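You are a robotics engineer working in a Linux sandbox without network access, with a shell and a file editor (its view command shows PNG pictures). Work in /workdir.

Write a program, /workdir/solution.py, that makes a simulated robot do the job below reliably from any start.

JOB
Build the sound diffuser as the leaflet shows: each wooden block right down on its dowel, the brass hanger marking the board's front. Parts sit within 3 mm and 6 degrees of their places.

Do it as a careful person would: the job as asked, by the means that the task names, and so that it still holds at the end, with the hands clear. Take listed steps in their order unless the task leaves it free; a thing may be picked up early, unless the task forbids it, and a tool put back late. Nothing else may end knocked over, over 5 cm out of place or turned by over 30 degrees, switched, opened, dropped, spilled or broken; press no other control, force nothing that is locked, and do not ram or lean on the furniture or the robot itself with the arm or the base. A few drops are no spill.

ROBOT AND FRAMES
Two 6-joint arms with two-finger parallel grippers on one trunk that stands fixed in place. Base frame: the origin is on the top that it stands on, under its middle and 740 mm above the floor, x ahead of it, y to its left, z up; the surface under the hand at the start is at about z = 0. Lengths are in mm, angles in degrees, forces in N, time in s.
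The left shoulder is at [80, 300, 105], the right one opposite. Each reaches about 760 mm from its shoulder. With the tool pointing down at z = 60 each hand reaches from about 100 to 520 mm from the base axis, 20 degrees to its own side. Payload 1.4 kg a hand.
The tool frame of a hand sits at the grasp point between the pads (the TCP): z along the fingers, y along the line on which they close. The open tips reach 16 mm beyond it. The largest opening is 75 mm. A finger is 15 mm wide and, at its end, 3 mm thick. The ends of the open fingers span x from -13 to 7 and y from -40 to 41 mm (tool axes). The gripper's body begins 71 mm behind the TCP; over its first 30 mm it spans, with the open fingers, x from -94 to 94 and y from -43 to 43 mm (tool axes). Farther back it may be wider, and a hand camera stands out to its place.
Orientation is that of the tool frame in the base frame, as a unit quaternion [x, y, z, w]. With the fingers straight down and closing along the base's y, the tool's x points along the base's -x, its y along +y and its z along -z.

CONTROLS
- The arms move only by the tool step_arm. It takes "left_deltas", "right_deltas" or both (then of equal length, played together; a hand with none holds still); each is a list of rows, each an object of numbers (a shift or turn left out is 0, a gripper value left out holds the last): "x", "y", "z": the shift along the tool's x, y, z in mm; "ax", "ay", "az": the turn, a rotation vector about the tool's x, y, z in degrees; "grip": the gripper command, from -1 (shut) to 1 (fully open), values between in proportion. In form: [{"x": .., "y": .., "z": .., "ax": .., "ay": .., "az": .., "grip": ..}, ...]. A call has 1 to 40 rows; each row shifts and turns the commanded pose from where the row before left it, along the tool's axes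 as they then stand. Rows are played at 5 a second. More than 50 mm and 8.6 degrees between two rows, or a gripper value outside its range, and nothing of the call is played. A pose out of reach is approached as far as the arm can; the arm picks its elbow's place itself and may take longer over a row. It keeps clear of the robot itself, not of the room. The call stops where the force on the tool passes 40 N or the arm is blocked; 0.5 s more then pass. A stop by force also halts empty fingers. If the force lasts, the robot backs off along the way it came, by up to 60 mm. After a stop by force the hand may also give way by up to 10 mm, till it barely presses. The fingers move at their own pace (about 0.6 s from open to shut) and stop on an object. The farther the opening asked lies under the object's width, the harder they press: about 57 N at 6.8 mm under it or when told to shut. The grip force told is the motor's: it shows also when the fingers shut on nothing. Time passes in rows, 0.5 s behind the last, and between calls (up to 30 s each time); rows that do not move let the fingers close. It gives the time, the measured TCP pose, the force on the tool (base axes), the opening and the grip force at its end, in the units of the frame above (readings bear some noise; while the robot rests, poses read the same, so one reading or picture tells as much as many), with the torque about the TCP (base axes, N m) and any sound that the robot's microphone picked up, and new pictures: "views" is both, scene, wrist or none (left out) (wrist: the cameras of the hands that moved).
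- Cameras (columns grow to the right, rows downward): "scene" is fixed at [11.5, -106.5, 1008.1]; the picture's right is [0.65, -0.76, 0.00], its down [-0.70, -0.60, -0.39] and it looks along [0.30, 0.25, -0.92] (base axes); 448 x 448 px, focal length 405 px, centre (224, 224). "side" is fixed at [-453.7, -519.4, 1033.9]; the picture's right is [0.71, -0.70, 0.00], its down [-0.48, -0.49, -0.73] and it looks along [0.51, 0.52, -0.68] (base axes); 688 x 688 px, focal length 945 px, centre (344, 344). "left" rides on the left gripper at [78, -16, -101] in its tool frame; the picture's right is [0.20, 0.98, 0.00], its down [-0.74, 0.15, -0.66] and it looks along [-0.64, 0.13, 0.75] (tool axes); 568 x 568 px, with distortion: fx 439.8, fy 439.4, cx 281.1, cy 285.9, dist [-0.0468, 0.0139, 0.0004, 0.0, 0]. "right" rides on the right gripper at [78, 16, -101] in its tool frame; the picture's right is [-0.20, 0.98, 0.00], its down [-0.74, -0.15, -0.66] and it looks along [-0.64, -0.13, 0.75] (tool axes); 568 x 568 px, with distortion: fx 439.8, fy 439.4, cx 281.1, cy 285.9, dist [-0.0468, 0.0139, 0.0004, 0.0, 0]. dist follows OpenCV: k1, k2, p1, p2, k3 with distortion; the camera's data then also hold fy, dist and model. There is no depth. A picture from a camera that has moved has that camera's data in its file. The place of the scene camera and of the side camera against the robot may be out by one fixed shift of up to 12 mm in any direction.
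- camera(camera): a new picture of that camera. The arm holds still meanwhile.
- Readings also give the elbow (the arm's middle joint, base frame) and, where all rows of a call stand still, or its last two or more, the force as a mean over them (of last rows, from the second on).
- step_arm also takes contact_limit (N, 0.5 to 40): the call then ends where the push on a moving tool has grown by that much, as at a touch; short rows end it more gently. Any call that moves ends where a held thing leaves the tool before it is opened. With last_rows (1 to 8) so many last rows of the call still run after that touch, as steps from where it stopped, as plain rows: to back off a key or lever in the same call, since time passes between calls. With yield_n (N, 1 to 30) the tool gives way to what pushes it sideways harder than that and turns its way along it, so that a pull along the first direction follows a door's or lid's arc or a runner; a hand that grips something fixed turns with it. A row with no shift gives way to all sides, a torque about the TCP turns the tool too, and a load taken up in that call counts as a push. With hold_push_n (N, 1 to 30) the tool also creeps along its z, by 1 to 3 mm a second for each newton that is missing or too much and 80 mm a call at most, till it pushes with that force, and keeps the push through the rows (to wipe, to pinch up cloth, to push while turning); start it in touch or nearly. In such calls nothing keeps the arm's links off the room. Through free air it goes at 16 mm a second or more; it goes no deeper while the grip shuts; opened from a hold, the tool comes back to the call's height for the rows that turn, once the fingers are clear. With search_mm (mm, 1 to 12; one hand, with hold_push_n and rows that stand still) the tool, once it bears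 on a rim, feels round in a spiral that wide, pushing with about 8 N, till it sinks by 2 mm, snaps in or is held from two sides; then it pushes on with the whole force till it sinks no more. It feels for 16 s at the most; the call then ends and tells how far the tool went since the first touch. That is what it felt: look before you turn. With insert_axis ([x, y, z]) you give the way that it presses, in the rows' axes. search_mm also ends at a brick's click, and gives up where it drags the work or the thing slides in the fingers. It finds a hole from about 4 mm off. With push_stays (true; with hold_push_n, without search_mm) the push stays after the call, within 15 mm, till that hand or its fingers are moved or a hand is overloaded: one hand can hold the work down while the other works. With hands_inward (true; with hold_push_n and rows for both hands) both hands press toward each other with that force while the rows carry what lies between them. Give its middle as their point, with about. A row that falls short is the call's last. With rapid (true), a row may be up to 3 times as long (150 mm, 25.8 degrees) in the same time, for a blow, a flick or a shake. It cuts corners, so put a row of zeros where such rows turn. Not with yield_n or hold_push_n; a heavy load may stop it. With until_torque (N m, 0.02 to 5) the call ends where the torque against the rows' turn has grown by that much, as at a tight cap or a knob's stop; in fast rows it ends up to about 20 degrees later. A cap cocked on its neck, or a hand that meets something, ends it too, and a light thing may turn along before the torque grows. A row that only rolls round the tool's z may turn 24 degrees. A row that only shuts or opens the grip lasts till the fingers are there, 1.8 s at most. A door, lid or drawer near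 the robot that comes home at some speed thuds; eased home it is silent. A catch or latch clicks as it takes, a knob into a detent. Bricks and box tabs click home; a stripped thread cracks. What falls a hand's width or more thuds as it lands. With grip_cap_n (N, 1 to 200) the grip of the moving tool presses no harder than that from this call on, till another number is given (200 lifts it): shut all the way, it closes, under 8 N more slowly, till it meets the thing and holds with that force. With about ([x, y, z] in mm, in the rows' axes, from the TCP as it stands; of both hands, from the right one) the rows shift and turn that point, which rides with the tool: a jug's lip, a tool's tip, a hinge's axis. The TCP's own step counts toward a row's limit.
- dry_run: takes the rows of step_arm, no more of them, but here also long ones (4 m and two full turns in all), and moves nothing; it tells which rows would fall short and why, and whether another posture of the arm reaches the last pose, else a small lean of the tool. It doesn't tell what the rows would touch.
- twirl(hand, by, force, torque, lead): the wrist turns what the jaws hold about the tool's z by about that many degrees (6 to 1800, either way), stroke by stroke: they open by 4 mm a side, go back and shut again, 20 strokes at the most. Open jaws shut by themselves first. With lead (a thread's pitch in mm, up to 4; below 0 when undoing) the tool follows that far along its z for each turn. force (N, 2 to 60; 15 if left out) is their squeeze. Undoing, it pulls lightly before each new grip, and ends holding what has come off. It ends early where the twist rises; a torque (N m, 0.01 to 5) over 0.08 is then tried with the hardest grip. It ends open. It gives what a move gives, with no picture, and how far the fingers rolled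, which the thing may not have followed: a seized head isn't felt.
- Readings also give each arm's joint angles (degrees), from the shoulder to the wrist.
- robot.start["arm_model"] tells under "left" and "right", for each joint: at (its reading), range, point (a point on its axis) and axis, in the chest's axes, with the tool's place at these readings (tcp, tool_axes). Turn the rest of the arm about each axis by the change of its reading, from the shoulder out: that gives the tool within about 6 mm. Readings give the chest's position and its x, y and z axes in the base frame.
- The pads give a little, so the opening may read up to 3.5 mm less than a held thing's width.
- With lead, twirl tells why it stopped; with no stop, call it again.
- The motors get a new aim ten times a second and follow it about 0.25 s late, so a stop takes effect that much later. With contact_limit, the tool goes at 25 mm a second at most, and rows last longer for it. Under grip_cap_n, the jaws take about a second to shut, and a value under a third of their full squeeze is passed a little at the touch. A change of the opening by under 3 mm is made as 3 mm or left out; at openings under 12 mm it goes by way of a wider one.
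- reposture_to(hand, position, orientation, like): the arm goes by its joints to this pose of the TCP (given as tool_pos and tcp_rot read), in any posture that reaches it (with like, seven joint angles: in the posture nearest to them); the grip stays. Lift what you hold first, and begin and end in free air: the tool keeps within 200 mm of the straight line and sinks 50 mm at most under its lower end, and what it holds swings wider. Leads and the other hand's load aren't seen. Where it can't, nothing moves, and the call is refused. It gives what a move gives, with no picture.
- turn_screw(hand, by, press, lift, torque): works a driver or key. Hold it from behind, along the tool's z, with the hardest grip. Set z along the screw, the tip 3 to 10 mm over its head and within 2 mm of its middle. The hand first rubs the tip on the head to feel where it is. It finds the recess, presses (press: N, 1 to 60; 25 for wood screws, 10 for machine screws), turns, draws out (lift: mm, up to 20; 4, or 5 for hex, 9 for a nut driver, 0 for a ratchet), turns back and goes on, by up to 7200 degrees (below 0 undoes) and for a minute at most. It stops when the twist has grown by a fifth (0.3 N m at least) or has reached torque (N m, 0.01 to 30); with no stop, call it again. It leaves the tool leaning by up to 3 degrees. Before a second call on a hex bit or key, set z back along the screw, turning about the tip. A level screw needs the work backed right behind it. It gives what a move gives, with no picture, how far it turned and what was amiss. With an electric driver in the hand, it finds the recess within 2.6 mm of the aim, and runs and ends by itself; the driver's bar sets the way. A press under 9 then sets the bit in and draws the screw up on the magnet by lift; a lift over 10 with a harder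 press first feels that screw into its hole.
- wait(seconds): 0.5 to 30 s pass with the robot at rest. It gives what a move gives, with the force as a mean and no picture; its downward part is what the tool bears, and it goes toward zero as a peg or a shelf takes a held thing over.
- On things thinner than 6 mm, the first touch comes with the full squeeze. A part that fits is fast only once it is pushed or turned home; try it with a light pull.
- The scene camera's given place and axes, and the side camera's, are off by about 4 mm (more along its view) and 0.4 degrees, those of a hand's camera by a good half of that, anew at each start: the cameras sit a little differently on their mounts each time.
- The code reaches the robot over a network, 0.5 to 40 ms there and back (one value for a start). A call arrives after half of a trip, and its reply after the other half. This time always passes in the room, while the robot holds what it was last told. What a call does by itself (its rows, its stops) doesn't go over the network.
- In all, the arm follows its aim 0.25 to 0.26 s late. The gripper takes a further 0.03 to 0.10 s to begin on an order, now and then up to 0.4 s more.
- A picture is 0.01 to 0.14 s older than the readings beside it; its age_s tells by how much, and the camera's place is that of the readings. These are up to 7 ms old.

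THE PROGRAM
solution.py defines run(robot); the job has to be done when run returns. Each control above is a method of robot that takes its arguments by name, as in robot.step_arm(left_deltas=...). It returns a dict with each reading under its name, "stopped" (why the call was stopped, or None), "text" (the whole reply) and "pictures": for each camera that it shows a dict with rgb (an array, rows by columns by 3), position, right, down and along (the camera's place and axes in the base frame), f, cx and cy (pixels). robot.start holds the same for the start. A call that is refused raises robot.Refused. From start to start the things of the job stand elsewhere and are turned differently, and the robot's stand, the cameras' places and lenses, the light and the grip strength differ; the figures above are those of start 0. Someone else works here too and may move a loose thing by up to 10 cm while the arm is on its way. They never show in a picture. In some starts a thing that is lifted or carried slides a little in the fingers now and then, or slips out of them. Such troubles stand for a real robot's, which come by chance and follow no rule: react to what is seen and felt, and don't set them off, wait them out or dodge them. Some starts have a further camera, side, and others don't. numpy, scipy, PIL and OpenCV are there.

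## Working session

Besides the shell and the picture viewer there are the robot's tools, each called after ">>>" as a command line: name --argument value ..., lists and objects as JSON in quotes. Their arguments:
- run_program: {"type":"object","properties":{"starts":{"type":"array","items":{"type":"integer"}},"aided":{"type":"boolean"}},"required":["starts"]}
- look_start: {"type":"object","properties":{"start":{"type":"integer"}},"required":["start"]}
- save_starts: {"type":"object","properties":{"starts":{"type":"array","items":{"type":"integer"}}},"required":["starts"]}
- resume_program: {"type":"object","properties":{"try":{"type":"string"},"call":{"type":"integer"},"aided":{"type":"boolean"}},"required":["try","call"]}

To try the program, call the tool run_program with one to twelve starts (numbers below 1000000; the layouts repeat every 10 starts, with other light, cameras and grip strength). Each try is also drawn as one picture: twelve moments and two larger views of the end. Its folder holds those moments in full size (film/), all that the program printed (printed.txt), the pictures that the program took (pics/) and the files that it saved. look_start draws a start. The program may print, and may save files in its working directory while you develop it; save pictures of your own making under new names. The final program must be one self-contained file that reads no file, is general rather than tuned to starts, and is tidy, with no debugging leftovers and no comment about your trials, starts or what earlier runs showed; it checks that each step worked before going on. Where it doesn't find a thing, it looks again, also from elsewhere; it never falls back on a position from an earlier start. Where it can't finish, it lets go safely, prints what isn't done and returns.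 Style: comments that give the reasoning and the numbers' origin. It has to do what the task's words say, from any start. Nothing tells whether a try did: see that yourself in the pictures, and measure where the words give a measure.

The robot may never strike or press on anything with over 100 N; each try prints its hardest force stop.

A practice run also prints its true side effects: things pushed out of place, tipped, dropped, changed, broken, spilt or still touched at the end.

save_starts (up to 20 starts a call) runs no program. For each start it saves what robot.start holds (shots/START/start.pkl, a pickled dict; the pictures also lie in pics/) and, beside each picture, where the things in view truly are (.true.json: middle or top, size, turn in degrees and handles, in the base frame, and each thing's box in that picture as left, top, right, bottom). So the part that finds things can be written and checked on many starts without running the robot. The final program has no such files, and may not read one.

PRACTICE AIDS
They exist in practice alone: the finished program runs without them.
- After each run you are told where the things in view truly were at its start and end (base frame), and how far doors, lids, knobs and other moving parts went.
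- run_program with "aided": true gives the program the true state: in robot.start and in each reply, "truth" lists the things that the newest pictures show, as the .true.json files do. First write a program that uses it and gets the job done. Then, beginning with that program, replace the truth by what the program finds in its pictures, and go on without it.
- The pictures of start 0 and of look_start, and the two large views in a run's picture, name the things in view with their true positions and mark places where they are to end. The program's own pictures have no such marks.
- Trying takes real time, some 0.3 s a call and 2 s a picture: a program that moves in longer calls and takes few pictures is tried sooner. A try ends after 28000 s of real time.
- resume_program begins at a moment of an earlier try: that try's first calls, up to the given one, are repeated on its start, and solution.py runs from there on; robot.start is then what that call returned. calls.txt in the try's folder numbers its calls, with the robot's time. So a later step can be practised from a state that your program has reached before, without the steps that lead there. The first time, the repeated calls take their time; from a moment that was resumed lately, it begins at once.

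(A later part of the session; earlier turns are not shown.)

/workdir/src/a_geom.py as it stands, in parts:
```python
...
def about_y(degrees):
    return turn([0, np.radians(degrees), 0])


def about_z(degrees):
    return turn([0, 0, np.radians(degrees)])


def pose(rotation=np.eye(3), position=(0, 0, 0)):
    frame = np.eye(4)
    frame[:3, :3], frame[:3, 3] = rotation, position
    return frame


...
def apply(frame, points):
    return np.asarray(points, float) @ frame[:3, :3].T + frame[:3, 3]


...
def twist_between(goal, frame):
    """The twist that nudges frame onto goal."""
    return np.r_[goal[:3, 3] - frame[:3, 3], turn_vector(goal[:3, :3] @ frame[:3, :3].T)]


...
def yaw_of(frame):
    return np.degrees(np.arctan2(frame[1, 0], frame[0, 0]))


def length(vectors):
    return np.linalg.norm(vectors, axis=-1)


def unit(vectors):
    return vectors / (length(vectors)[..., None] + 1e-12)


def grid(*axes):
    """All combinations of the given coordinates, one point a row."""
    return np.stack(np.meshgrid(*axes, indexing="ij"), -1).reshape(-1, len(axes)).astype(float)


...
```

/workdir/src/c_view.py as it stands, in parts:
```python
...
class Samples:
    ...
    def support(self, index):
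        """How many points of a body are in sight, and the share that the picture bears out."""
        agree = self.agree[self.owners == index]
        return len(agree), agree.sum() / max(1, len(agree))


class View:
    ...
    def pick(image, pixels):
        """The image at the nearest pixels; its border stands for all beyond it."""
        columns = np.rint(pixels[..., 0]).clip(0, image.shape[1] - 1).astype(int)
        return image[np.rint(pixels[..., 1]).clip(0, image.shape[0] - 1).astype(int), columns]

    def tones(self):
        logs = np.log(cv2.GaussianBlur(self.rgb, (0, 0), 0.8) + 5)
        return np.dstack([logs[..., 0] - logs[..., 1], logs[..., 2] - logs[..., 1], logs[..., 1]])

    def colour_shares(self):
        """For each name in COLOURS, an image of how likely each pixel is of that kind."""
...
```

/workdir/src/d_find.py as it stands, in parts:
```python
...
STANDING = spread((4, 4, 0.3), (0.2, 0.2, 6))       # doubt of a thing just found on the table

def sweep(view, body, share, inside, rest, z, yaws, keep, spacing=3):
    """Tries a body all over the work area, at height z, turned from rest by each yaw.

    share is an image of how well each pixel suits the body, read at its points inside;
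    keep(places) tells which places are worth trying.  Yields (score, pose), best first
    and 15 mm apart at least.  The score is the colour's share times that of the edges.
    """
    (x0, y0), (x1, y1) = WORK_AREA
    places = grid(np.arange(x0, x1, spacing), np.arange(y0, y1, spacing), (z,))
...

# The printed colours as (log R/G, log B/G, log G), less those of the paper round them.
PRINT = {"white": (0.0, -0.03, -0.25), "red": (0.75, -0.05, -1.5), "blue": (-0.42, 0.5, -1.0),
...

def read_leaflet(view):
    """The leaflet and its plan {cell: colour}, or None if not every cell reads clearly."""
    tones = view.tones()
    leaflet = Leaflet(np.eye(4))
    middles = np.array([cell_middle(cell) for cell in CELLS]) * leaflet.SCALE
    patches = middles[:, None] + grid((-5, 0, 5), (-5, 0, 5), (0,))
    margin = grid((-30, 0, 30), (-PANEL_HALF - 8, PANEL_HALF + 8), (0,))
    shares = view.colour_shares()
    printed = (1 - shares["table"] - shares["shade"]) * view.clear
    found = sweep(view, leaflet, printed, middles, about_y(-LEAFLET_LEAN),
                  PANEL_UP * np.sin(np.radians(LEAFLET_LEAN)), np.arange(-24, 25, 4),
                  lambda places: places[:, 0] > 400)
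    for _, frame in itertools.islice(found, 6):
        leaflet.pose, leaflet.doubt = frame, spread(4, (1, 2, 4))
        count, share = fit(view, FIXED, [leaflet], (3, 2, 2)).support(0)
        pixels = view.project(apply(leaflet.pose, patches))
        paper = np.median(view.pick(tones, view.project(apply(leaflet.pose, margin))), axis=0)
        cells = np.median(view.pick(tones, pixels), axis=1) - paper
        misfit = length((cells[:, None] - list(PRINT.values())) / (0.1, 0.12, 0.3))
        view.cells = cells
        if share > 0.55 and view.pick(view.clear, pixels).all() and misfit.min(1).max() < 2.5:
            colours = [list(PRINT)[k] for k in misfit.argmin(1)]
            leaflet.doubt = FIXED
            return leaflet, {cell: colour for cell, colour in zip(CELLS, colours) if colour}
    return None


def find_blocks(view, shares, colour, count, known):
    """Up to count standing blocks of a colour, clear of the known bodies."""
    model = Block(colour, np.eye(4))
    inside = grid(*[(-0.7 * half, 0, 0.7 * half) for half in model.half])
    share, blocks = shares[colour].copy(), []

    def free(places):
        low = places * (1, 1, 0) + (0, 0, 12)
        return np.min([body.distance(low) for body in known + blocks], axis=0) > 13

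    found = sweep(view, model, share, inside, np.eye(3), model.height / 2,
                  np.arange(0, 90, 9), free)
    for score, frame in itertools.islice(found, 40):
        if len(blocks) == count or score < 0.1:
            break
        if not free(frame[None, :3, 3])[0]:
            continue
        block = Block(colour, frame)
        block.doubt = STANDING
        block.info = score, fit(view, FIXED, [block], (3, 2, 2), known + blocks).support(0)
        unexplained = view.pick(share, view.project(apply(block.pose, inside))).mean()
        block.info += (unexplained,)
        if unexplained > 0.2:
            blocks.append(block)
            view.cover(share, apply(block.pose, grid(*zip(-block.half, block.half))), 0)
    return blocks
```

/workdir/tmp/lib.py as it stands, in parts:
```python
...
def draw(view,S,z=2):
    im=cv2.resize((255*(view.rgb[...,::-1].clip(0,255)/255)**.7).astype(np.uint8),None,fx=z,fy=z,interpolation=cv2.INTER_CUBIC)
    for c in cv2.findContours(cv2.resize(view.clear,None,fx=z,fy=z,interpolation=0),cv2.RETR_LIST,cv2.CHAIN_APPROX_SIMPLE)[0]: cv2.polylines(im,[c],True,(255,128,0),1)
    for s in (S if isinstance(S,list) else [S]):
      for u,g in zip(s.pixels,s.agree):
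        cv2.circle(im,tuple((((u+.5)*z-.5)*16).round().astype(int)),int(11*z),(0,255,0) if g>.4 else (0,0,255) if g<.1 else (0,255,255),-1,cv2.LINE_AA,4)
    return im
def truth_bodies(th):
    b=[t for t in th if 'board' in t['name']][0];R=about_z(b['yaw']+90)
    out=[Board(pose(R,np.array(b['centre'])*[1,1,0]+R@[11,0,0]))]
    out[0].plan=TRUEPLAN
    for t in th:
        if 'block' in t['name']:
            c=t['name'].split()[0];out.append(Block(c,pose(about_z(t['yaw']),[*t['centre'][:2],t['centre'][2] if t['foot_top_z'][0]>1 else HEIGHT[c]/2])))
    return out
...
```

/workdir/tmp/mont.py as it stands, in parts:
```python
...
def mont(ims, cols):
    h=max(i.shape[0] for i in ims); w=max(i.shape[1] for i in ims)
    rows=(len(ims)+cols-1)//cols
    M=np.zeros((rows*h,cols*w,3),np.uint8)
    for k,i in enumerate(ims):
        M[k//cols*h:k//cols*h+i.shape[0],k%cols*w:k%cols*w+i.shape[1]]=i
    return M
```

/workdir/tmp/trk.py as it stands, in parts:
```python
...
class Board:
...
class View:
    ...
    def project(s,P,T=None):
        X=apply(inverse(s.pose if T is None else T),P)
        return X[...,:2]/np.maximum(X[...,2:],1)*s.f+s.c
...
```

```bash
cd /workdir; cat solution.py; cat tmp/trk.py | head -150; cat tmp/t3.py; cat tmp/mont.py; ls runs/003_start8 runs/003_start8/pics | head -80
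```

```text
import sys; sys.path.insert(0,'/workdir/tmp')
from base2 import *
def run(robot):
    LOG.append(dict(robot.start))
    b=robot.start['truth'][0]
    c=np.array(b['centre'])+[11,0,-16]
    L=Arm2(robot,'left');R=Arm2(robot,'right')
    rng=np.random.default_rng(0)
    PL=pose(down(25,0),[280,400,155]);PR=pose(down(-25,0),[280,-400,155])
    L.go(pose(down(0,0),[360,300,150]));L.go(PL);R.go(pose(down(0,0),[360,-300,150]));R.go(PR)
    LOG.append(dict(robot.camera(camera='scene')))
    for A,P,sg in ((L,PL,-1),(R,PR,1)):
        A.go(pose(down(0,0),[280,-sg*100,150]))
        n=0
        for k in range(3000):
            yaw=sg*rng.uniform(-30,100);tilt=rng.uniform(-5,25);z=rng.uniform(125,170)
            Rr=down(yaw,tilt)@rv([np.radians(rng.uniform(-8,8)),0,0])
            cam=Rr@[78,0,-101];al=Rr@[-.5,0,.87]
            p=c+np.r_[rng.uniform(-50,50,2),20]
            p=p-al*(z+cam[2]-20)/-al[2]-cam
            T=pose(Rr,p)
            if p[0]>400 or p[0]<150 or not A.ok(T): continue
            A.go(T,views='wrist',still=1);n+=1
            if n==22:break
        A.go(pose(down(0,0),[280,-sg*100,150]));A.go(P)
    L.go(pose(down(0,0),[300,100,140]))
    R.go(pose(down(0,0),[280,-250,150]))
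    T=pose(down(90,40),[300,-110,190]);print(R.ok(T))
    R.go(T,views='wrist')
    for yaw in (-45,-90):
        L.go(pose(down(yaw,0),[300,100,140]));LOG.append(dict(robot.camera(camera='right')))
    L.go(L.T,grip=0,still=3);LOG.append(dict(robot.camera(camera='right')))
    dump()
import sys; sys.path.insert(0,'/workdir/tmp')
from a_geom import *
STEP=4.0
def line(a,b,kind=0,step=STEP,gap=2.0):
    a,b=np.asarray(a,float),np.asarray(b,float)
    L=np.linalg.norm(b-a);d=(b-a)/L
    n=max(1,int(round((L-2*gap)/step)))
    s=gap+(np.arange(n)+.5)*(L-2*gap)/n
    return np.c_[a+s[:,None]*d,np.tile(d,(n,1)),np.full(n,kind)]
def box_edges(lo,hi,eye,r,skip=None):
    lo,hi=np.asarray(lo,float),np.asarray(hi,float);out=[]
    for k in range(3):
        i,j=(k+1)%3,(k+2)%3
        for si,sj in itertools.product((-1,1),repeat=2):
            a=np.zeros(3);a[i]=hi[i] if si>0 else lo[i];a[j]=hi[j] if sj>0 else lo[j];a[k]=lo[k]
            fi,fj=si*(eye[i]-a[i])>0,sj*(eye[j]-a[j])>0
            if not(fi or fj): continue
            o=np.zeros(3);o[i]=si;o[j]=sj
            if skip and skip(o): continue
            b=a.copy();b[k]=hi[k]
            m=unit(o)
            if not(fi and fj):
                m=unit(np.cross(b-a,eye-a));m*=np.sign(m@o)
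            out.append(line(a+r*(m-o),b+r*(m-o)))
    return out
class Block:
    def __init__(s,colour,T):
        s.colour=colour;s.pose=T;s.half=np.array([SIDE,SIDE,HEIGHT[colour]])/2
        s.boxes=[(-s.half,s.half)]
    def edges(s,eye): return np.vstack(box_edges(-s.half,s.half,eye,BLOCK_ROUND))
PLAN=['KRBW','WB.K','RKWB','.WBR']
class Board:
    def __init__(s,T,g=G):
        s.pose=T;s.g=g;o,i=g['OUTER'],g['INNER'];f,r,z=g['FLOOR'],g['RIM'],g['FOOT']
        s.boxes=[((-o,-o,z),(o,o,f)),((-o,-o,f),(-i,o,r)),((i,-o,f),(o,o,r)),((-o,-o,f),(o,-i,r)),((-o,i,f),(o,o,r))]
    def edges(s,eye):
        g=s.g;o,i=g['OUTER'],g['INNER'];f,r,z=g['FLOOR'],g['RIM'],g['FOOT'];p=g['PITCH']
        out=box_edges((-o,-o,z),(o,o,r),eye,g['ROUND'])
        for k in (0,1):
            for sg in (-1,1):
                a=np.array([-i,-i,r]);a[k]=sg*i;b=a.copy();b[1-k]=i
                oo=np.array([0,0,1.]);oo[k]=-sg;m=unit(oo)
                if sg*(eye[k]-a[k])>0:
                    m=unit(np.cross(b-a,eye-a));m*=np.sign(m@oo)
                out.append(line(a+g['ROUND']*(m-oo),b+g['ROUND']*(m-oo)))
        for k in (-p,0,p):
            out+=[line((k,-i,f),(k,i,f),1),line((-i,k,f),(i,k,f),1)]
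        h=[(-o,-g['HW'],g['HZ']),(-g['HL'],-g['HW'],g['HZ']),(-g['HL'],g['HW'],g['HZ']),(-o,g['HW'],g['HZ'])]
        out+=[line(h[k],h[k+1]) for k in range(3)]
        for rr in range(4):
            for cc in range(4):
                if PLAN[rr][cc]=='.':continue
                c=np.array([(1.5-rr)*p,(1.5-cc)*p,0]);v=unit((c-eye)*[1,1,0]);w=np.array([-v[1],v[0],0])
                for sg in (-1,1):
                    out.append(line(c+sg*g['DR']*w+[0,0,f],c+sg*g['DR']*w+[0,0,g['DT']-1.5]))
                out.append(np.r_[c+g['DC']*v+[0,0,g['DT']],w,0][None])
        return np.vstack(out)
def hidden(eye,P,body,slack=1.0):
    Ti=inverse(body.pose);e=apply(Ti,eye);d=apply(Ti,P)-e
    L=np.linalg.norm(d,axis=1);res=np.zeros(len(P),bool)
    d=np.where(np.abs(d)<1e-9,1e-9,d)
    for lo,hi in body.boxes:
        a=(np.asarray(lo)+slack-e)/d;b=(np.asarray(hi)-slack-e)/d
        t0=np.minimum(a,b).max(1);t1=np.maximum(a,b).min(1)
        res|=(t0<t1)&(t1>0)&(t0<1-1.5/L)
    return res
def finger_hulls(w):
    out=[]
    for sg in(-1,1):
        def sec(z,x0,x1,t): return [(x,sg*(w/2+y),z) for x in(x0,x1) for y in(0,t)]
        out.append(np.array(sec(16,-6,6,3)+sec(-22,-40,10,9)))
        out.append(np.array(sec(-22,-40,10,9)+sec(-50,-55,12,21)))
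        out.append(np.array(sec(-50,-55,12,21)+sec(-62,-55,14,36)))
    out.append(np.array([(x,y,z) for x in(-94,16) for y in(-60,60) for z in(-62,-85)]))
    out.append(np.array([(x,y,z) for x in(-60,-15) for y in(-60,60) for z in(-45,-85)]))
    return out
class View:
    def __init__(s,pic):
        s.f=np.array([pic['f'],pic.get('fy',pic['f'])]);s.c=np.array([pic['cx'],pic['cy']])
        rgb=np.ascontiguousarray(pic['rgb'])
        if 'dist' in pic:
            K=np.array([[s.f[0],0,s.c[0]],[0,s.f[1],s.c[1]],[0,0,1]])
            mx,my=cv2.initUndistortRectifyMap(K,np.asarray(pic['dist'],float),None,K,rgb.shape[1::-1],cv2.CV_32FC1)
            rgb=cv2.remap(rgb,mx,my,cv2.INTER_CUBIC,borderMode=cv2.BORDER_REPLICATE)
        s.rgb=rgb.astype(np.float32)
        u,_,v=np.linalg.svd(np.array([pic['right'],pic['down'],pic['along']]).T)
        s.pose=pose(u@v,pic['position'])
        s.mask=np.zeros(rgb.shape[:2],np.uint8)
        l=np.log(cv2.GaussianBlur(s.rgb,(0,0),1.0)+15)
        m=l.mean(2,keepdims=True);l=m+2.0*(l-m)
        gx=cv2.Sobel(l,cv2.CV_32F,1,0)/8;gy=cv2.Sobel(l,cv2.CV_32F,0,1)/8
        xx,yy,xy=(gx*gx).mean(2),(gy*gy).mean(2),(gx*gy).mean(2)
        s.grain=np.dstack([xx-yy,2*xy])/(xx+yy+0.03**2)[...,None]
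    def project(s,P,T=None):
        X=apply(inverse(s.pose if T is None else T),P)
        return X[...,:2]/np.maximum(X[...,2:],1)*s.f+s.c
    def mask_fingers(s,mount,w,grow=5):
        s.mask[:]=0
        for h in finger_hulls(w):
            cv2.fillConvexPoly(s.mask,cv2.convexHull(s.project(h,mount).round().astype(np.int32)),1)
        s.mask=cv2.dilate(s.mask,np.ones((2*grow+1,)*2,np.uint8))
    def samples(s,bodies,others=()):
        eye=s.pose[:3,3];E=[];I=[]
        for k,b in enumerate(bodies):
            e=b.edges(apply(inverse(b.pose),eye));E.append(e);I.append(np.full(len(e),k))
        P=np.vstack([apply(b.pose,e[:,:3]) for b,e in zip(bodies,E)])
        D=np.vstack([e[:,3:6]@b.pose[:3,:3].T for b,e in zip(bodies,E)])
        E=np.vstack(E);I=np.concatenate(I)
        u=s.project(P);h,w=s.mask.shape
        ok=(u>4).all(1)&(u[:,0]<w-5)&(u[:,1]<h-5)&((P-eye)@s.pose[:3,2]>30)
        ui=np.clip(u.round().astype(int),0,[w-1,h-1]);ok&=s.mask[ui[:,1],ui[:,0]]==0
        for k,b in enumerate(list(bodies)+list(others)):
            idx=np.flatnonzero(ok)
            own=I[idx]==k
            ok[idx]&=~np.where(own,hidden(eye,P[idx],b,1.0),hidden(eye,P[idx],b,-0.3) if isinstance(b,Block) else hidden(eye,P[idx],b,.3))
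        t=s.project(P+D*STEP/2)-s.project(P-D*STEP/2)
        return dict(idx=np.flatnonzero(ok),local=E[ok,:3],kind=E[ok,6],body=I[ok],P=P[ok],u=u[ok],t=t[ok],n=unit(t[ok])[:,::-1]*[-1,1])
    def strength(s,S,R):
        off=np.arange(-R-3,R+3.01,.5)
        along=np.linspace(-.6,.6,5)
        U=S['u'][:,None,None]+off[None,:,None,None]*S['n'][:,None,None]+along[None,None,:,None]*S['t'][:,None,None]
        U=U.reshape(len(U),-1,2).astype(np.float32)
        p=cv2.remap(s.rgb,U[...,0],U[...,1],cv2.INTER_LINEAR,borderMode=cv2.BORDER_REPLICATE).reshape(len(U),len(off),5,3).mean(2)
        base=ndimage.gaussian_filter1d(p,8,axis=1,mode='nearest')+15
        g=ndimage.gaussian_filter1d(p,1.6,axis=1,order=1,mode='nearest')*2/base
        m=g.mean(2,keepdims=True);g=np.sqrt(((m+2.0*(g-m))**2).mean(2))
        r=np.maximum((ndimage.gaussian_filter1d(p,2.0,axis=1,order=2,mode='nearest')*4/base).mean(2),0)*2
        return off[6:-6],np.where(S['kind'][:,None]>0,r,g)[:,6:-6]
    def match(s,S,R):
        off,g=s.strength(S,R)
        peak=np.zeros(g.shape,bool);peak[:,1:-1]=(g[:,1:-1]>g[:,:-2])&(g[:,1:-1]>=g[:,2:])
        q=g**2/(g**2+.03**2)
        k=np.argmax(peak*g/(g+.06)*np.exp(-.5*(off/(.6*R))**2),1).clip(1,len(off)-2);i=np.arange(len(g))
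        a,b,c=g[i,k-1],g[i,k],g[i,k+1]
        d=off[k]+.5*np.clip(.5*(a-c)/np.minimum(a-2*b+c,-1e-9),-.5,.5)
        return d,q[i,k]*peak[i,k]
    def shifts(s,S,R,blur=1.5):
        a=2*np.arctan2(S['n'][:,1],S['n'][:,0]);w=np.c_[np.cos(a),np.sin(a)].astype(np.float32)
        if not hasattr(s,'soft'): s.soft=cv2.GaussianBlur(s.grain*(s.mask==0)[...,None],(0,0),blur)
        A=np.pad(s.soft,((R,R),(R,R),(0,0)));sc=np.zeros((2*R+1,2*R+1),np.float32)
        for (x,y),k in zip(S['u'].round().astype(int),w): sc+=A[y:y+2*R+1,x:x+2*R+1]@k
        return sc
def fit(view,cam_sigma,bodies,sigmas,radii=(6,4,3,2,2),prior=None,others=()):
    frames=[view]+list(bodies);sig=np.concatenate([cam_sigma]+list(sigmas))
    prior=prior or [f.pose.copy() for f in frames]
    for R in radii:
        S=view.samples(bodies,others)
        if len(S['u'])<6: return None
        d,q=view.match(S,R)
        X=apply(inverse(view.pose),S['P']);n=S['n']*view.f
import sys; sys.path.insert(0,'tmp')
from trk import *
from kin import Kin
import pickle
np.set_printoptions(precision=2,suppress=True,linewidth=200)
D=pickle.load(open('tmp/fit_003b.pkl','rb'));st=pickle.load(open('shots/8/start.pkl','rb'))
for side in('left','right'):
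    k=Kin(st,side);A=[];Y=[];fe=[];Q=[]
    for d in D:
        if d['side']!=side:continue
        T=reading(d['r'],side);q=np.radians(np.delete(d['r'][side+'_joint angles'],2));F,J,_=k.fk(q,True)
        fe.append(twist_between(T,F)*[1,1,1,57,57,57]);Q.append(np.degrees(q))
        Y.append(twist_between(d['T']@inverse(d['mount']),T));R=T[:3,:3];p=T[:3,3]-[296,41,0]
        M=np.zeros((6,6));M[:3,:3]=R;M[3:,3:]=R
        W=np.zeros((6,3));W[0,0]=W[1,1]=1;W[5,2]=1;W[:2,2]=-p[1],p[0]
        A.append(np.c_[J,M,W])
    A=np.array(A);Y=np.array(Y);w=1/spread(.3,.1)
    print('fk-read',np.mean(fe,0),np.std(fe,0))
    sig=np.r_[np.radians([2]*6),spread(1.5,.3),1,1,.01]
    Aw=(A*w[None,:,None]).reshape(-1,15)*sig;x=np.linalg.solve(Aw.T@Aw+np.eye(15),Aw.T@(Y*w).ravel())*sig
    res=(Y-A@x);print(side,np.degrees(x[:6]),x[6:9],np.degrees(x[9:12]),x[12:],'res',(res*[1,1,1,57,57,57]).std(0))
    for r,a,q in zip(res,A,Q): print(r*[1,1,1,57,57,57],np.degrees(np.linalg.solve(a[:,:6],r)),q.round(0))
import cv2, numpy as np, sys
def mont(ims, cols):
    h=max(i.shape[0] for i in ims); w=max(i.shape[1] for i in ims)
    rows=(len(ims)+cols-1)//cols
    M=np.zeros((rows*h,cols*w,3),np.uint8)
    for k,i in enumerate(ims):
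        M[k//cols*h:k//cols*h+i.shape[0],k%cols*w:k%cols*w+i.shape[1]]=i
    return M
runs/003_start8:
calls.txt
film
film.png
log.pkl
pics
printed.txt
solution.py

runs/003_start8/pics:
000_left.json
000_left.png
000_right.json
000_right.png
000_scene.json
000_scene.png
000_side.json
000_side.png
006_scene.json
006_scene.png
008_left.json
008_left.png
010_left.json
010_left.png
011_left.json
011_left.png
012_left.json
012_left.png
014_left.json
014_left.png
015_left.json
015_left.png
016_left.json
016_left.png
018_left.json
018_left.png
019_left.json
019_left.png
020_left.json
020_left.png
022_left.json
022_left.png
023_left.json
023_left.png
025_left.json
025_left.png
026_left.json
026_left.png
027_left.json
027_left.png
029_left.json
029_left.png
030_left.json
030_left.png
032_left.json
032_left.png
033_left.json
033_left.png
034_left.json
034_left.png
036_left.json
036_left.png
037_left.json
037_left.png
043_right.json
043_right.png
045_right.json
045_right.png
046_right.json
046_right.png
047_right.json
047_right.png
049_right.json
049_right.png
050_right.json
050_right.png
051_right.json
051_right.png
053_right.json
053_right.png
```

View /workdir/start0/pics/000_scene.png

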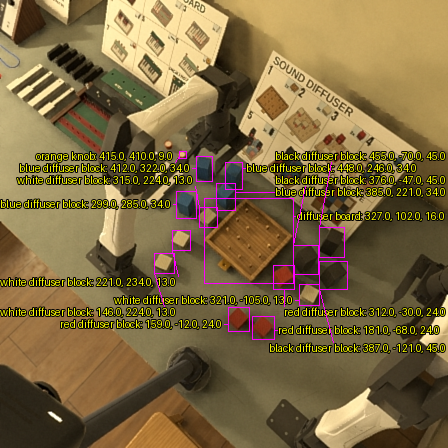

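View /workdir/start0/pics/000_side.png

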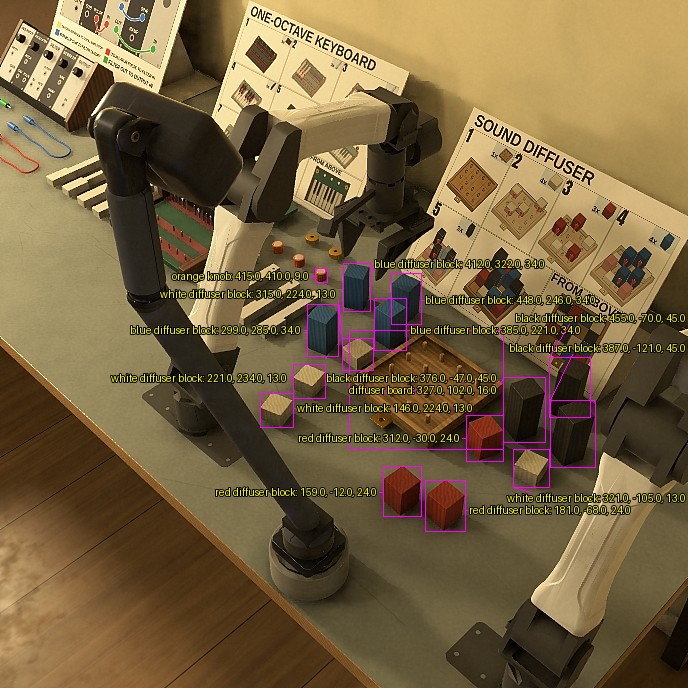

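```bash
cd /workdir/tmp; sed -n 150,260p trk.py; cat base2.py; cat base.py; cat > m1.py <<'E'
from lib import *
ims=[]
for i in range(10):
    im=cv2.imread(f'/workdir/shots/{i}/pics/000_scene.png')[60:370,110:420]
    ims.append(cv2.resize(im,None,fx=1.25,fy=1.25,interpolation=cv2.INTER_CUBIC))
cv2.imwrite('a.png',mont(ims,4))
E
rm -f a.png; python3 m1.py
```

```text
        X=apply(inverse(view.pose),S['P']);n=S['n']*view.f
        g=np.c_[n/X[:,2:],-(n*X[:,:2]).sum(1)/X[:,2]**2]@view.pose[:3,:3].T
        J=np.zeros((len(d),len(sig)))
        J[:,:6]=-np.c_[g,np.cross(S['P']-view.pose[:3,3],g)]
        for k,b in enumerate(bodies):
            m=S['body']==k;J[m,6*k+6:6*k+12]=np.c_[g[m],np.cross(S['P'][m]-b.pose[:3,3],g[m])]
        J*=sig
        x0=np.concatenate([twist_between(p,f.pose) for p,f in zip(prior,frames)])/sig
        x=np.zeros(len(sig));sc=max(.6,R/4)
        for it in range(6):
            w=q/(1+((d-J@x)/sc)**2)**(1 if it<3 else 1.5)/1.5**2
            Hs=J.T@(J*w[:,None])+np.eye(len(sig));x=np.linalg.solve(Hs,J.T@(w*d)+x0)
        for k,f in enumerate(frames): f.pose=nudged(f.pose,(x*sig)[6*k:6*k+6])
    S['res']=d-J@x;S['q']=q;S['meas']=S['u']+d[:,None]*S['n'];S['good']=q*np.exp(-.5*(S['res']/.8)**2)
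    S['cov']=np.linalg.inv(Hs)*np.outer(sig,sig)
    return S
def acquire(view,bodies,sigmas,cam_sigma,R=60):
    T0=view.pose.copy();P0=[b.pose.copy() for b in bodies];c=[]
    for roll in (-6,-4,-2,0,2,4,6):
        for dz in (-10,0,10):
            view.pose=pose(about_z(roll)@T0[:3,:3],T0[:3,3]+[0,0,dz])
            sc=view.shifts(view.samples(bodies),R);y,x=np.unravel_index(sc.argmax(),sc.shape)
            c.append((sc.max(),view.pose@pose(turn([(y-R)/view.f[1]*.5,-(x-R)/view.f[0]*.5,0]),np.array([R-x,R-y,0])*.5*230/view.f[0])))
    c.sort(key=lambda a:-a[0]);best=None
    for _,T in c[:4]:
        view.pose=T
        for b,p in zip(bodies,P0): b.pose=p
        S=fit(view,cam_sigma,bodies,sigmas,(10,8,6,4,3,2),[T0]+P0)
        if S and (best is None or S['good'].sum()>best[0]['good'].sum()): best=(S,view.pose,[b.pose for b in bodies])
    view.pose=best[1]
    for b,p in zip(bodies,best[2]): b.pose=p
    return best[0]
def draw(view,S,z=2):
    im=cv2.resize((255*(view.rgb[...,::-1]/255)**.7).astype(np.uint8),None,fx=z,fy=z,interpolation=cv2.INTER_CUBIC)
    for c in cv2.findContours(cv2.resize(view.mask,None,fx=z,fy=z,interpolation=0),cv2.RETR_LIST,cv2.CHAIN_APPROX_SIMPLE)[0]: cv2.polylines(im,[c],True,(255,128,0),1)
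    for u,g in zip(S['u'],S['good']):
        cv2.circle(im,tuple((((u+.5)*z-.5)*16).round().astype(int)),20,(0,255,0) if g>.4 else (0,0,255) if g<.1 else (0,255,255),-1,cv2.LINE_AA,4)
    return im
def reading(r,s): return pose(Rotation.from_quat(r[s+'_tcp_rot']).as_matrix(),r[s+'_tool_pos'])
def truth_bodies(th):
    b=[t for t in th if 'board' in t['name']][0];R=about_z(b['yaw']+90)
    out=[Board(pose(R,np.array(b['centre'])*[1,1,0]+R@[11,0,0]))]
    for t in th:
        if 'block' in t['name']:
            c=t['name'].split()[0];out.append(Block(c,pose(about_z(t['yaw']),[*t['centre'][:2],t['centre'][2] if t['foot_top_z'][0]>1 else HEIGHT[c]/2])))
    return out
import sys; sys.path.insert(0,'/workdir/tmp')
from base import *
from kin import Kin
class Arm2:
    def __init__(s,robot,side):
        s.robot=robot;s.side=side;s.r=robot.start;s.k=Kin(robot.start,side)
    @property
    def T(s): return meas(s.r,s.side)
    def ok(s,T):
        for a in np.linspace(0.1,1,10):
            A=s.T;w=Rot.from_matrix(A[:3,:3].T@T[:3,:3]).as_rotvec()
            P=pose(A[:3,:3]@rv(w*a),A[:3,3]+(T[:3,3]-A[:3,3])*a+[0,0,14])
            q,e=s.k.ik(P)
            if e>0.2 or (q-s.k.lim[:,0]).min()<0.04 or (s.k.lim[:,1]-q).min()<0.04: return False
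        return True
    def rows(s,T,speed=30,rs=6,grip=None):
        A=s.T
        w=Rot.from_matrix(A[:3,:3].T@T[:3,:3]).as_rotvec();d=T[:3,3]-A[:3,3]
        n=int(max(1,np.ceil(np.linalg.norm(d)/speed),np.ceil(np.degrees(np.linalg.norm(w))/rs)))
        rows=[]
        for i in range(n):
            t=(A[:3,:3]@rv(w*i/n)).T@d/n;a=np.degrees(w/n)
            rows.append(dict(zip(['x','y','z','ax','ay','az'],map(float,[*t,*a]))))
            if grip is not None: rows[-1]['grip']=grip
        return rows
    def go(s,T,speed=30,rs=6,grip=None,still=0,**kw):
        rows=s.rows(T,speed,rs,grip)+[{'x':0.}]*still
        s.r=r=s.robot.step_arm(**{s.side+'_deltas':rows},**kw)
        print(s.side,'t',r['time'],'aim',T[:3,3],'err',diff(meas(r,s.side),T),'F',r[s.side+'_contact_force'],'w',r[s.side+'_gripper_width'],r['stopped'],[k for k in r if 'reach' in k])
        LOG.append(dict(r,cmd=T.copy(),side=s.side))
        return r
import numpy as np, pickle, os, sys
from scipy.spatial.transform import Rotation as Rot
np.set_printoptions(precision=1,suppress=True,linewidth=200)
def rv(v): return Rot.from_rotvec(v).as_matrix()
def pose(R,p):
    T=np.eye(4);T[:3,:3]=R;T[:3,3]=p;return T
def down(yaw,tilt):
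    return rv([0,0,np.radians(yaw)])@rv([0,-np.radians(tilt),0])@np.diag([-1.,1,-1])
def meas(r,s): return pose(Rot.from_quat(r[s+'_tcp_rot']).as_matrix(),r[s+'_tool_pos'])
def diff(A,B): return np.r_[A[:3,3]-B[:3,3],np.degrees(Rot.from_matrix(A[:3,:3]@B[:3,:3].T).as_rotvec())]
LOG=[]
class Arm:
    def __init__(s,robot,side):
        s.robot=robot;s.side=side;s.r=robot.start;s.cmd=meas(s.r,side)
    def go(s,T,speed=30,rs=6,grip=None,still=0,**kw):
        A=s.cmd
        w=Rot.from_matrix(A[:3,:3].T@T[:3,:3]).as_rotvec();d=T[:3,3]-A[:3,3]
        n=int(max(1,np.ceil(np.linalg.norm(d)/speed),np.ceil(np.degrees(np.linalg.norm(w))/rs)))
        rows=[]
        for i in range(n):
            t=(A[:3,:3]@rv(w*i/n)).T@d/n;a=np.degrees(w/n)
            rows.append(dict(zip(['x','y','z','ax','ay','az'],map(float,[*t,*a]))))
            if grip is not None: rows[-1]['grip']=grip
        rows+=[{'x':0.}]*still
        s.r=s.robot.step_arm(**{s.side+'_deltas':rows},**kw);s.cmd=T.copy()
        r=s.r
        print(s.side,'t',r['time'],'cmd',T[:3,3],'err',diff(meas(r,s.side),T),'F',r[s.side+'_contact_force'],'w',r[s.side+'_gripper_width'],r['stopped'])
        LOG.append(dict(r,cmd=T.copy(),side=s.side))
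        return r
def dump(): pickle.dump(LOG,open('log.pkl','wb'))
```

View /workdir/runs/003_start8/pics/012_left.png

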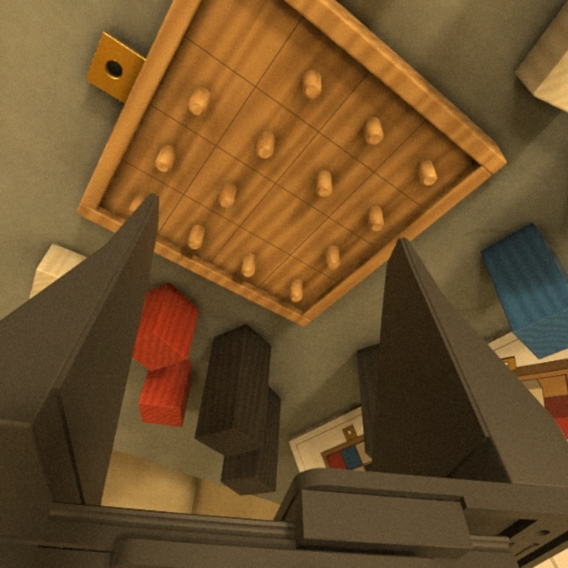

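View /workdir/tmp/a.png

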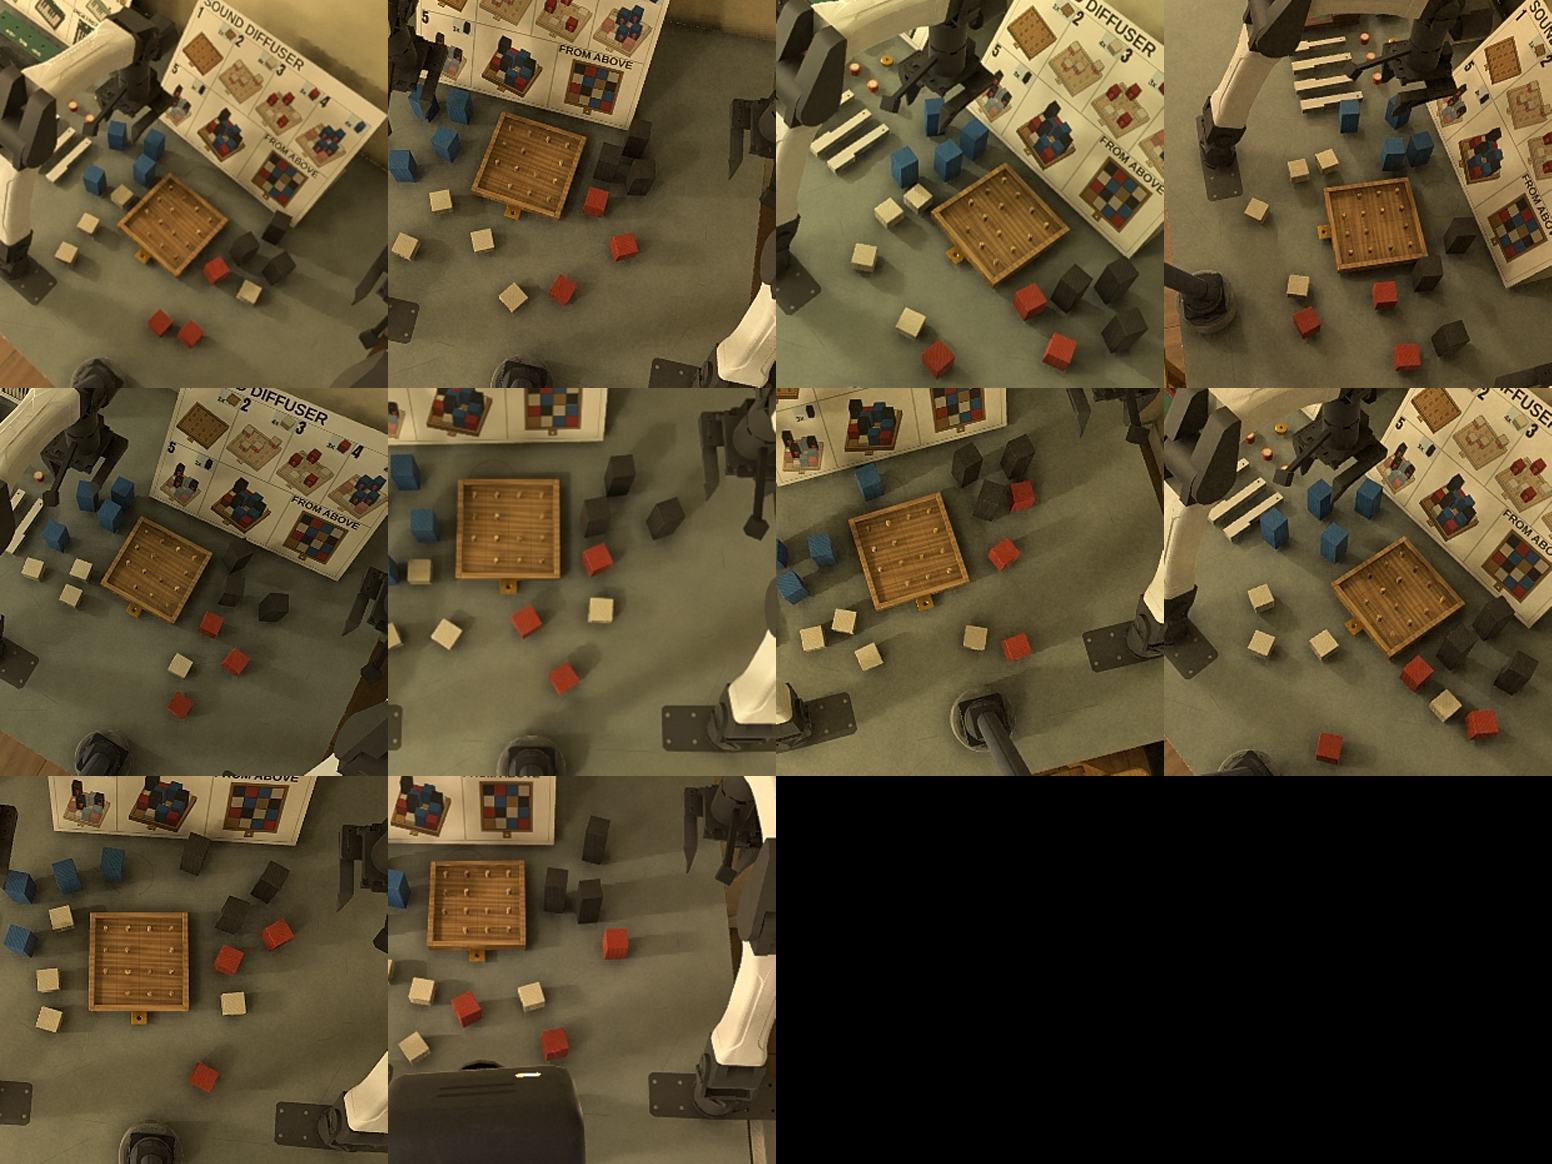

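```bash
cd /workdir/tmp; cat > m2.py <<'E'
from lib import *
ims=[]
for i in (4,5,6,7):
    st=pickle.load(open(f'/workdir/shots/{i}/start.pkl','rb'));v=View(st['pictures']['scene'])
    B=truth_bodies(json.load(open(f'/workdir/shots/{i}/pics/000_scene.true.json'))['things'])
    wood=v.colour_shares()['wood'];ims.append(cv2.resize(np.dstack([(wood*255).astype(np.uint8)]*3),None,fx=1.0,fy=1.0))
    board=Board(np.eye(4));inside = grid(*[np.linspace(-70, 70, 5)] * 2, (FLOOR,))
    found = sweep(v, board, wood, inside, np.eye(3), 0, np.arange(-45, 45, 3), everywhere, 4)
    print(i,B[0].pose[:2,3],yaw_of(B[0].pose))
    for s,f in itertools.islice(found,4): print('  ',round(s,2),f[:2,3],yaw_of(f))
    B[0].doubt=STANDING;S=fit(v,FIXED,[B[0]],(4,3,2,2));print(S.support(0),B[0].pose[:2,3]);ims.append(draw(v,S,1))
cv2.imwrite('a.png',mont(ims,4))
E
rm -f a.png; python3 m2.py
```

```text
4 [360.    94.19] 1.0
   0.51 [354.  92.] 0.0
   0.33 [358.  76.] -3.0000000000000004
   0.28 [370.  92.] 3.0000000000000004
   0.26 [402.  96.] 3.0000000000000004
(698, np.float64(0.6509291853657064)) [362.41  93.9 ]
5 [374.  38.] 0.0
   0.51 [362.  36.] 0.0
   0.37 [362.  20.] 0.0
   0.26 [378.  36.] 0.0
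   0.24 [362.  52.] 6.000000000000001
(654, np.float64(0.5337982870257938)) [373.36  35.18]
6 [298.97  48.77] 4.0
   0.49 [298.  56.] 3.0000000000000004
   0.38 [298.  40.] 3.0000000000000004
   0.25 [314.  56.] 3.0000000000000004
   0.22 [298.  76.] 3.0000000000000004
(654, np.float64(0.7570144835224966)) [297.93  54.1 ]
7 [389.94  81.85] -6.000000000000001
   0.5 [402.  76.] -6.000000000000001
   0.34 [398.  60.] -6.000000000000001
   0.27 [414.  64.] -6.000000000000001
   0.27 [446.  72.] -6.000000000000001
(698, np.float64(0.5864326247503974)) [391.01  76.33]
```

View /workdir/tmp/a.png

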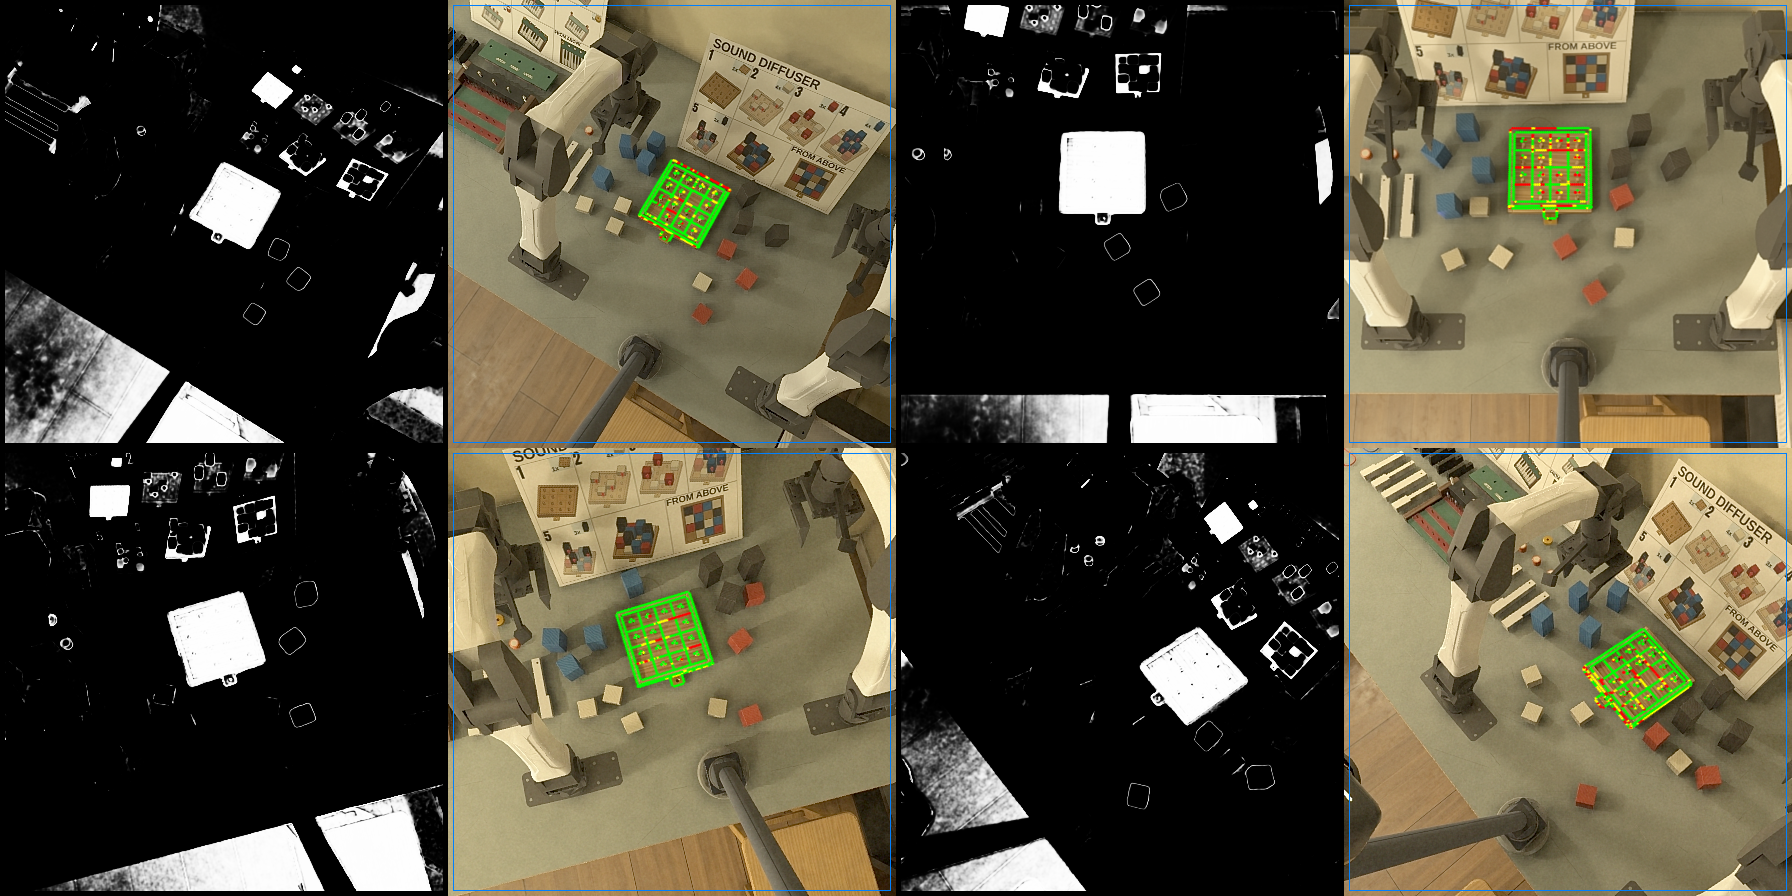

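```bash
cd /workdir; python3 - <<'E'
import re
s=open('src/d_find.py').read()
a=s.index('def sweep');b=s.index('# The printed colours')
new='''def probes(*groups):
    """Rows of point and weight from (points, total weight) pairs."""
    return np.vstack([np.c_[points, np.full(len(points), total / len(points))]
                      for points, total in groups])


def square_ring(half, z):
    points = grid(*[np.linspace(-half, half, 7)] * 2, (z,))
    return points[abs(points[:, :2]).max(1) == half]


def sweep(view, body, share, probe, rest, z, yaws, keep=None, spacing=3):
    """Tries a body all over the work area, at height z, turned from rest by each yaw.

    share is an image of how well each pixel suits the body, summed over the probe's
    points; keep(places) tells which places are worth trying.  Yields (score, pose), best
    first and 15 mm apart at least.  The score joins the colour's share and the edges'.
    """
    (x0, y0), (x1, y1) = WORK_AREA
    places = grid(np.arange(x0, x1, spacing), np.arange(y0, y1, spacing), (z,))
    per_mm = view.focal[0] / view.eye[2]
    near = cv2.blur(share, [round(2 * abs(probe[:, :2]).max() * per_mm)] * 2)
    places = places[view.pick(near, view.project(places)) > 0.1]
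    places = places[keep(places)] if keep else places
    grain = cv2.GaussianBlur(view.grain, (0, 0), max(0.6, per_mm))
    tried = [np.zeros((0, 5))]
    for yaw in yaws:
        rotation = about_z(yaw) @ rest
        pixels = view.project(places[:, None] + probe[:, :3] @ rotation.T)
        colour = view.pick(share, pixels) @ probe[:, 3]
        # Places within one 60 mm tile show the camera the same edges.
        tiles = np.where(colour > 0.3, (places[:, :2] + 600) // 60 @ (1000, 1), 0)
        for tile in np.unique(tiles[tiles > 0]):
            group = places[tiles == tile]
            edges = body.edges((view.eye - group.mean(0)) @ rotation)[::2]
            points = group[:, None] + edges[:, :3] @ rotation.T
            pixels = view.project(points)
            dx, dy = unit(view.project(points[0] + edges[:, 3:6] @ rotation.T) - pixels[0]).T
            wanted = np.c_[dy * dy - dx * dx, -2 * dx * dy]
            edge = (view.pick(grain, pixels) * wanted).sum(2).mean(1)
            score = np.sqrt(colour[tiles == tile]) * edge
            tried.append(np.c_[score, group, np.full(len(group), yaw)])
    tried = np.vstack(tried)
    while len(tried):
        score, *place, yaw = tried[tried[:, 0].argmax()]
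        yield score, pose(about_z(yaw) @ rest, place)
        tried = tried[length(tried[:, 1:4] - place) > 15]


def find_board(view, shares):
    """The board's pose, or None.  It is a wooden rim with a brass tab outside one side."""
    board = Board(np.eye(4))
    rim = probes((square_ring((BOARD_INNER + BOARD_OUTER) / 2, RIM), 1),
                 (square_ring(BOARD_OUTER + 10, FLOOR), -1))
    tab = grid((-90, -95, -100), (-9, -6, 6, 9), (HANGER_Z,))
    found = sweep(view, board, shares["wood"], rim, np.eye(3), 0, np.arange(-45, 45, 3), spacing=4)
    for _, frame in itertools.islice(found, 3):
        sides = [frame @ pose(about_z(90 * k)) for k in range(4)]
        brass = [view.pick(shares["brass"], view.project(apply(side, tab))).mean() for side in sides]
        board.pose, board.doubt = sides[np.argmax(brass)], STANDING
        count, share = fit(view, FIXED, [board], (3, 2, 2)).support(0)
        view.info = count, share, np.sort(brass)
        if count > 200 and share > 0.35 and max(brass) > 0.2 + sorted(brass)[2]:
            return board.pose
    return None


'''
s=s[:a]+new+s[b:]
s=s.replace('def read_leaflet(view):','def read_leaflet(view, shares):')
a=s.index('    shares = view.colour_shares()\n    printed');b=s.index('    for _, frame in itertools.islice(found, 6)')
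s=s[:a]+'''    rim = probes((square_ring(PANEL_HALF - 2.5, 0), 1), (square_ring(PANEL_HALF + 7, 0), -1),
                 (middles, -0.7))
    found = sweep(view, leaflet, shares["wood"], rim, about_y(-LEAFLET_LEAN),
                  PANEL_UP * np.sin(np.radians(LEAFLET_LEAN)), np.arange(-24, 25, 3),
                  lambda places: places[:, 0] > 400, 2)
'''+s[b:]
s=s.replace("found = sweep(view, model, share, inside, np.eye(3)","found = sweep(view, model, share, probes((inside, 1)), np.eye(3)")
open('src/d_find.py','w').write(s)
E
cd tmp; cat > m3.py <<'E'
from lib import *
import src_dummy
E
cat > m3.py <<'E'
from lib import *
A=[]
for cam in ('scene','side'):
  for i in range(60):
    st=pickle.load(open(f'/workdir/shots/{i}/start.pkl','rb'));v=View(st['pictures'][cam])
    B=truth_bodies(json.load(open(f'/workdir/shots/{i}/pics/000_scene.true.json'))['things'])
    sh=v.colour_shares();board=Board(np.eye(4))
    rim = probes((square_ring((BOARD_INNER + BOARD_OUTER) / 2, RIM), 1),(square_ring(BOARD_OUTER + 10, FLOOR), -1))
    found = sweep(v, board, sh["wood"], rim, np.eye(3), 0, np.arange(-45, 45, 3), spacing=4)
    try: board.pose=next(found)[1]
    except StopIteration: print(cam,i,'none');continue
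    board.doubt=STANDING;fit(v,FIXED,[board],(3,2,2))
    t=v.tones();tab=np.median(v.pick(t,v.project(grid(np.arange(100, 480, 5), np.arange(-230, 300, 5), (0,))))[v.pick(sh['table'],v.project(grid(np.arange(100, 480, 5), np.arange(-230, 300, 5), (0,))))>.8],0)
    x=v.pick(t,v.project(apply(board.pose,grid((-90, -95, -100), (-9, -7, 7, 9), (HANGER_Z,)))))-tab
    A.append(np.median(x,0))
    if i<10: print(cam,i,np.median(x,0),x.std(0),twist_between(board.pose,B[0].pose)[:2])
A=np.array(A);print(np.percentile(A,[2,10,50,90,98],axis=0))
E
python3 m3.py
```

```text
scene 0 [ 0.27 -0.7  -0.  ] [0.02 0.11 0.09] [ 3.47 -7.47]
scene 1 [ 0.31 -0.92 -0.07] [0.02 0.11 0.09] [-0.18  3.1 ]
scene 2 [ 0.3  -0.83 -0.07] [0.02 0.15 0.07] [-8.59  7.78]
scene 3 [ 0.26 -0.75  0.13] [0.02 0.14 0.12] [-4.02 -1.83]
scene 4 [ 0.3  -0.84 -0.04] [0.03 0.16 0.09] [-6.03 -0.51]
scene 5 [ 0.31 -0.88 -0.15] [0.02 0.12 0.08] [-12.87  -2.84]
scene 6 [ 0.28 -0.89 -0.01] [0.02 0.14 0.07] [-1.01  5.34]
scene 7 [ 0.32 -0.89 -0.08] [0.02 0.13 0.09] [10.27 -6.48]
scene 8 [ 0.28 -0.81  0.06] [0.02 0.1  0.11] [10.78  9.03]
scene 9 [ 0.32 -0.9  -0.11] [0.02 0.13 0.1 ] [-1.01  7.5 ]
side 0 [ 0.37 -1.21 -0.28] [0.02 0.1  0.06] [-1.9   2.85]
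side 1 [ 0.38 -1.11 -0.34] [0.02 0.16 0.09] [-2.78  4.67]
side 2 [-0.03  0.14  0.97] [0.   0.   0.01] [10.71 -0.28]
side 3 [ 0.4  -1.49 -0.37] [0.03 0.22 0.1 ] [ -5.17 -12.33]
side 4 none
side 5 [ 0.34 -1.1  -0.18] [0.01 0.09 0.07] [-9.48  3.23]
side 6 none
side 7 none
side 8 [ 0.37 -1.04 -0.49] [0.02 0.17 0.06] [-4.3   2.86]
side 9 [0.02 0.08 0.79] [0.01 0.   0.05] [-2.31  5.64]
side 21 none
side 41 none
side 45 none
side 47 none
side 54 none
side 55 none
[[ 0.04 -1.32 -0.45]
 [ 0.23 -1.19 -0.35]
 [ 0.31 -0.89 -0.07]
 [ 0.37 -0.74  0.35]
 [ 0.4  -0.03  0.63]]
```

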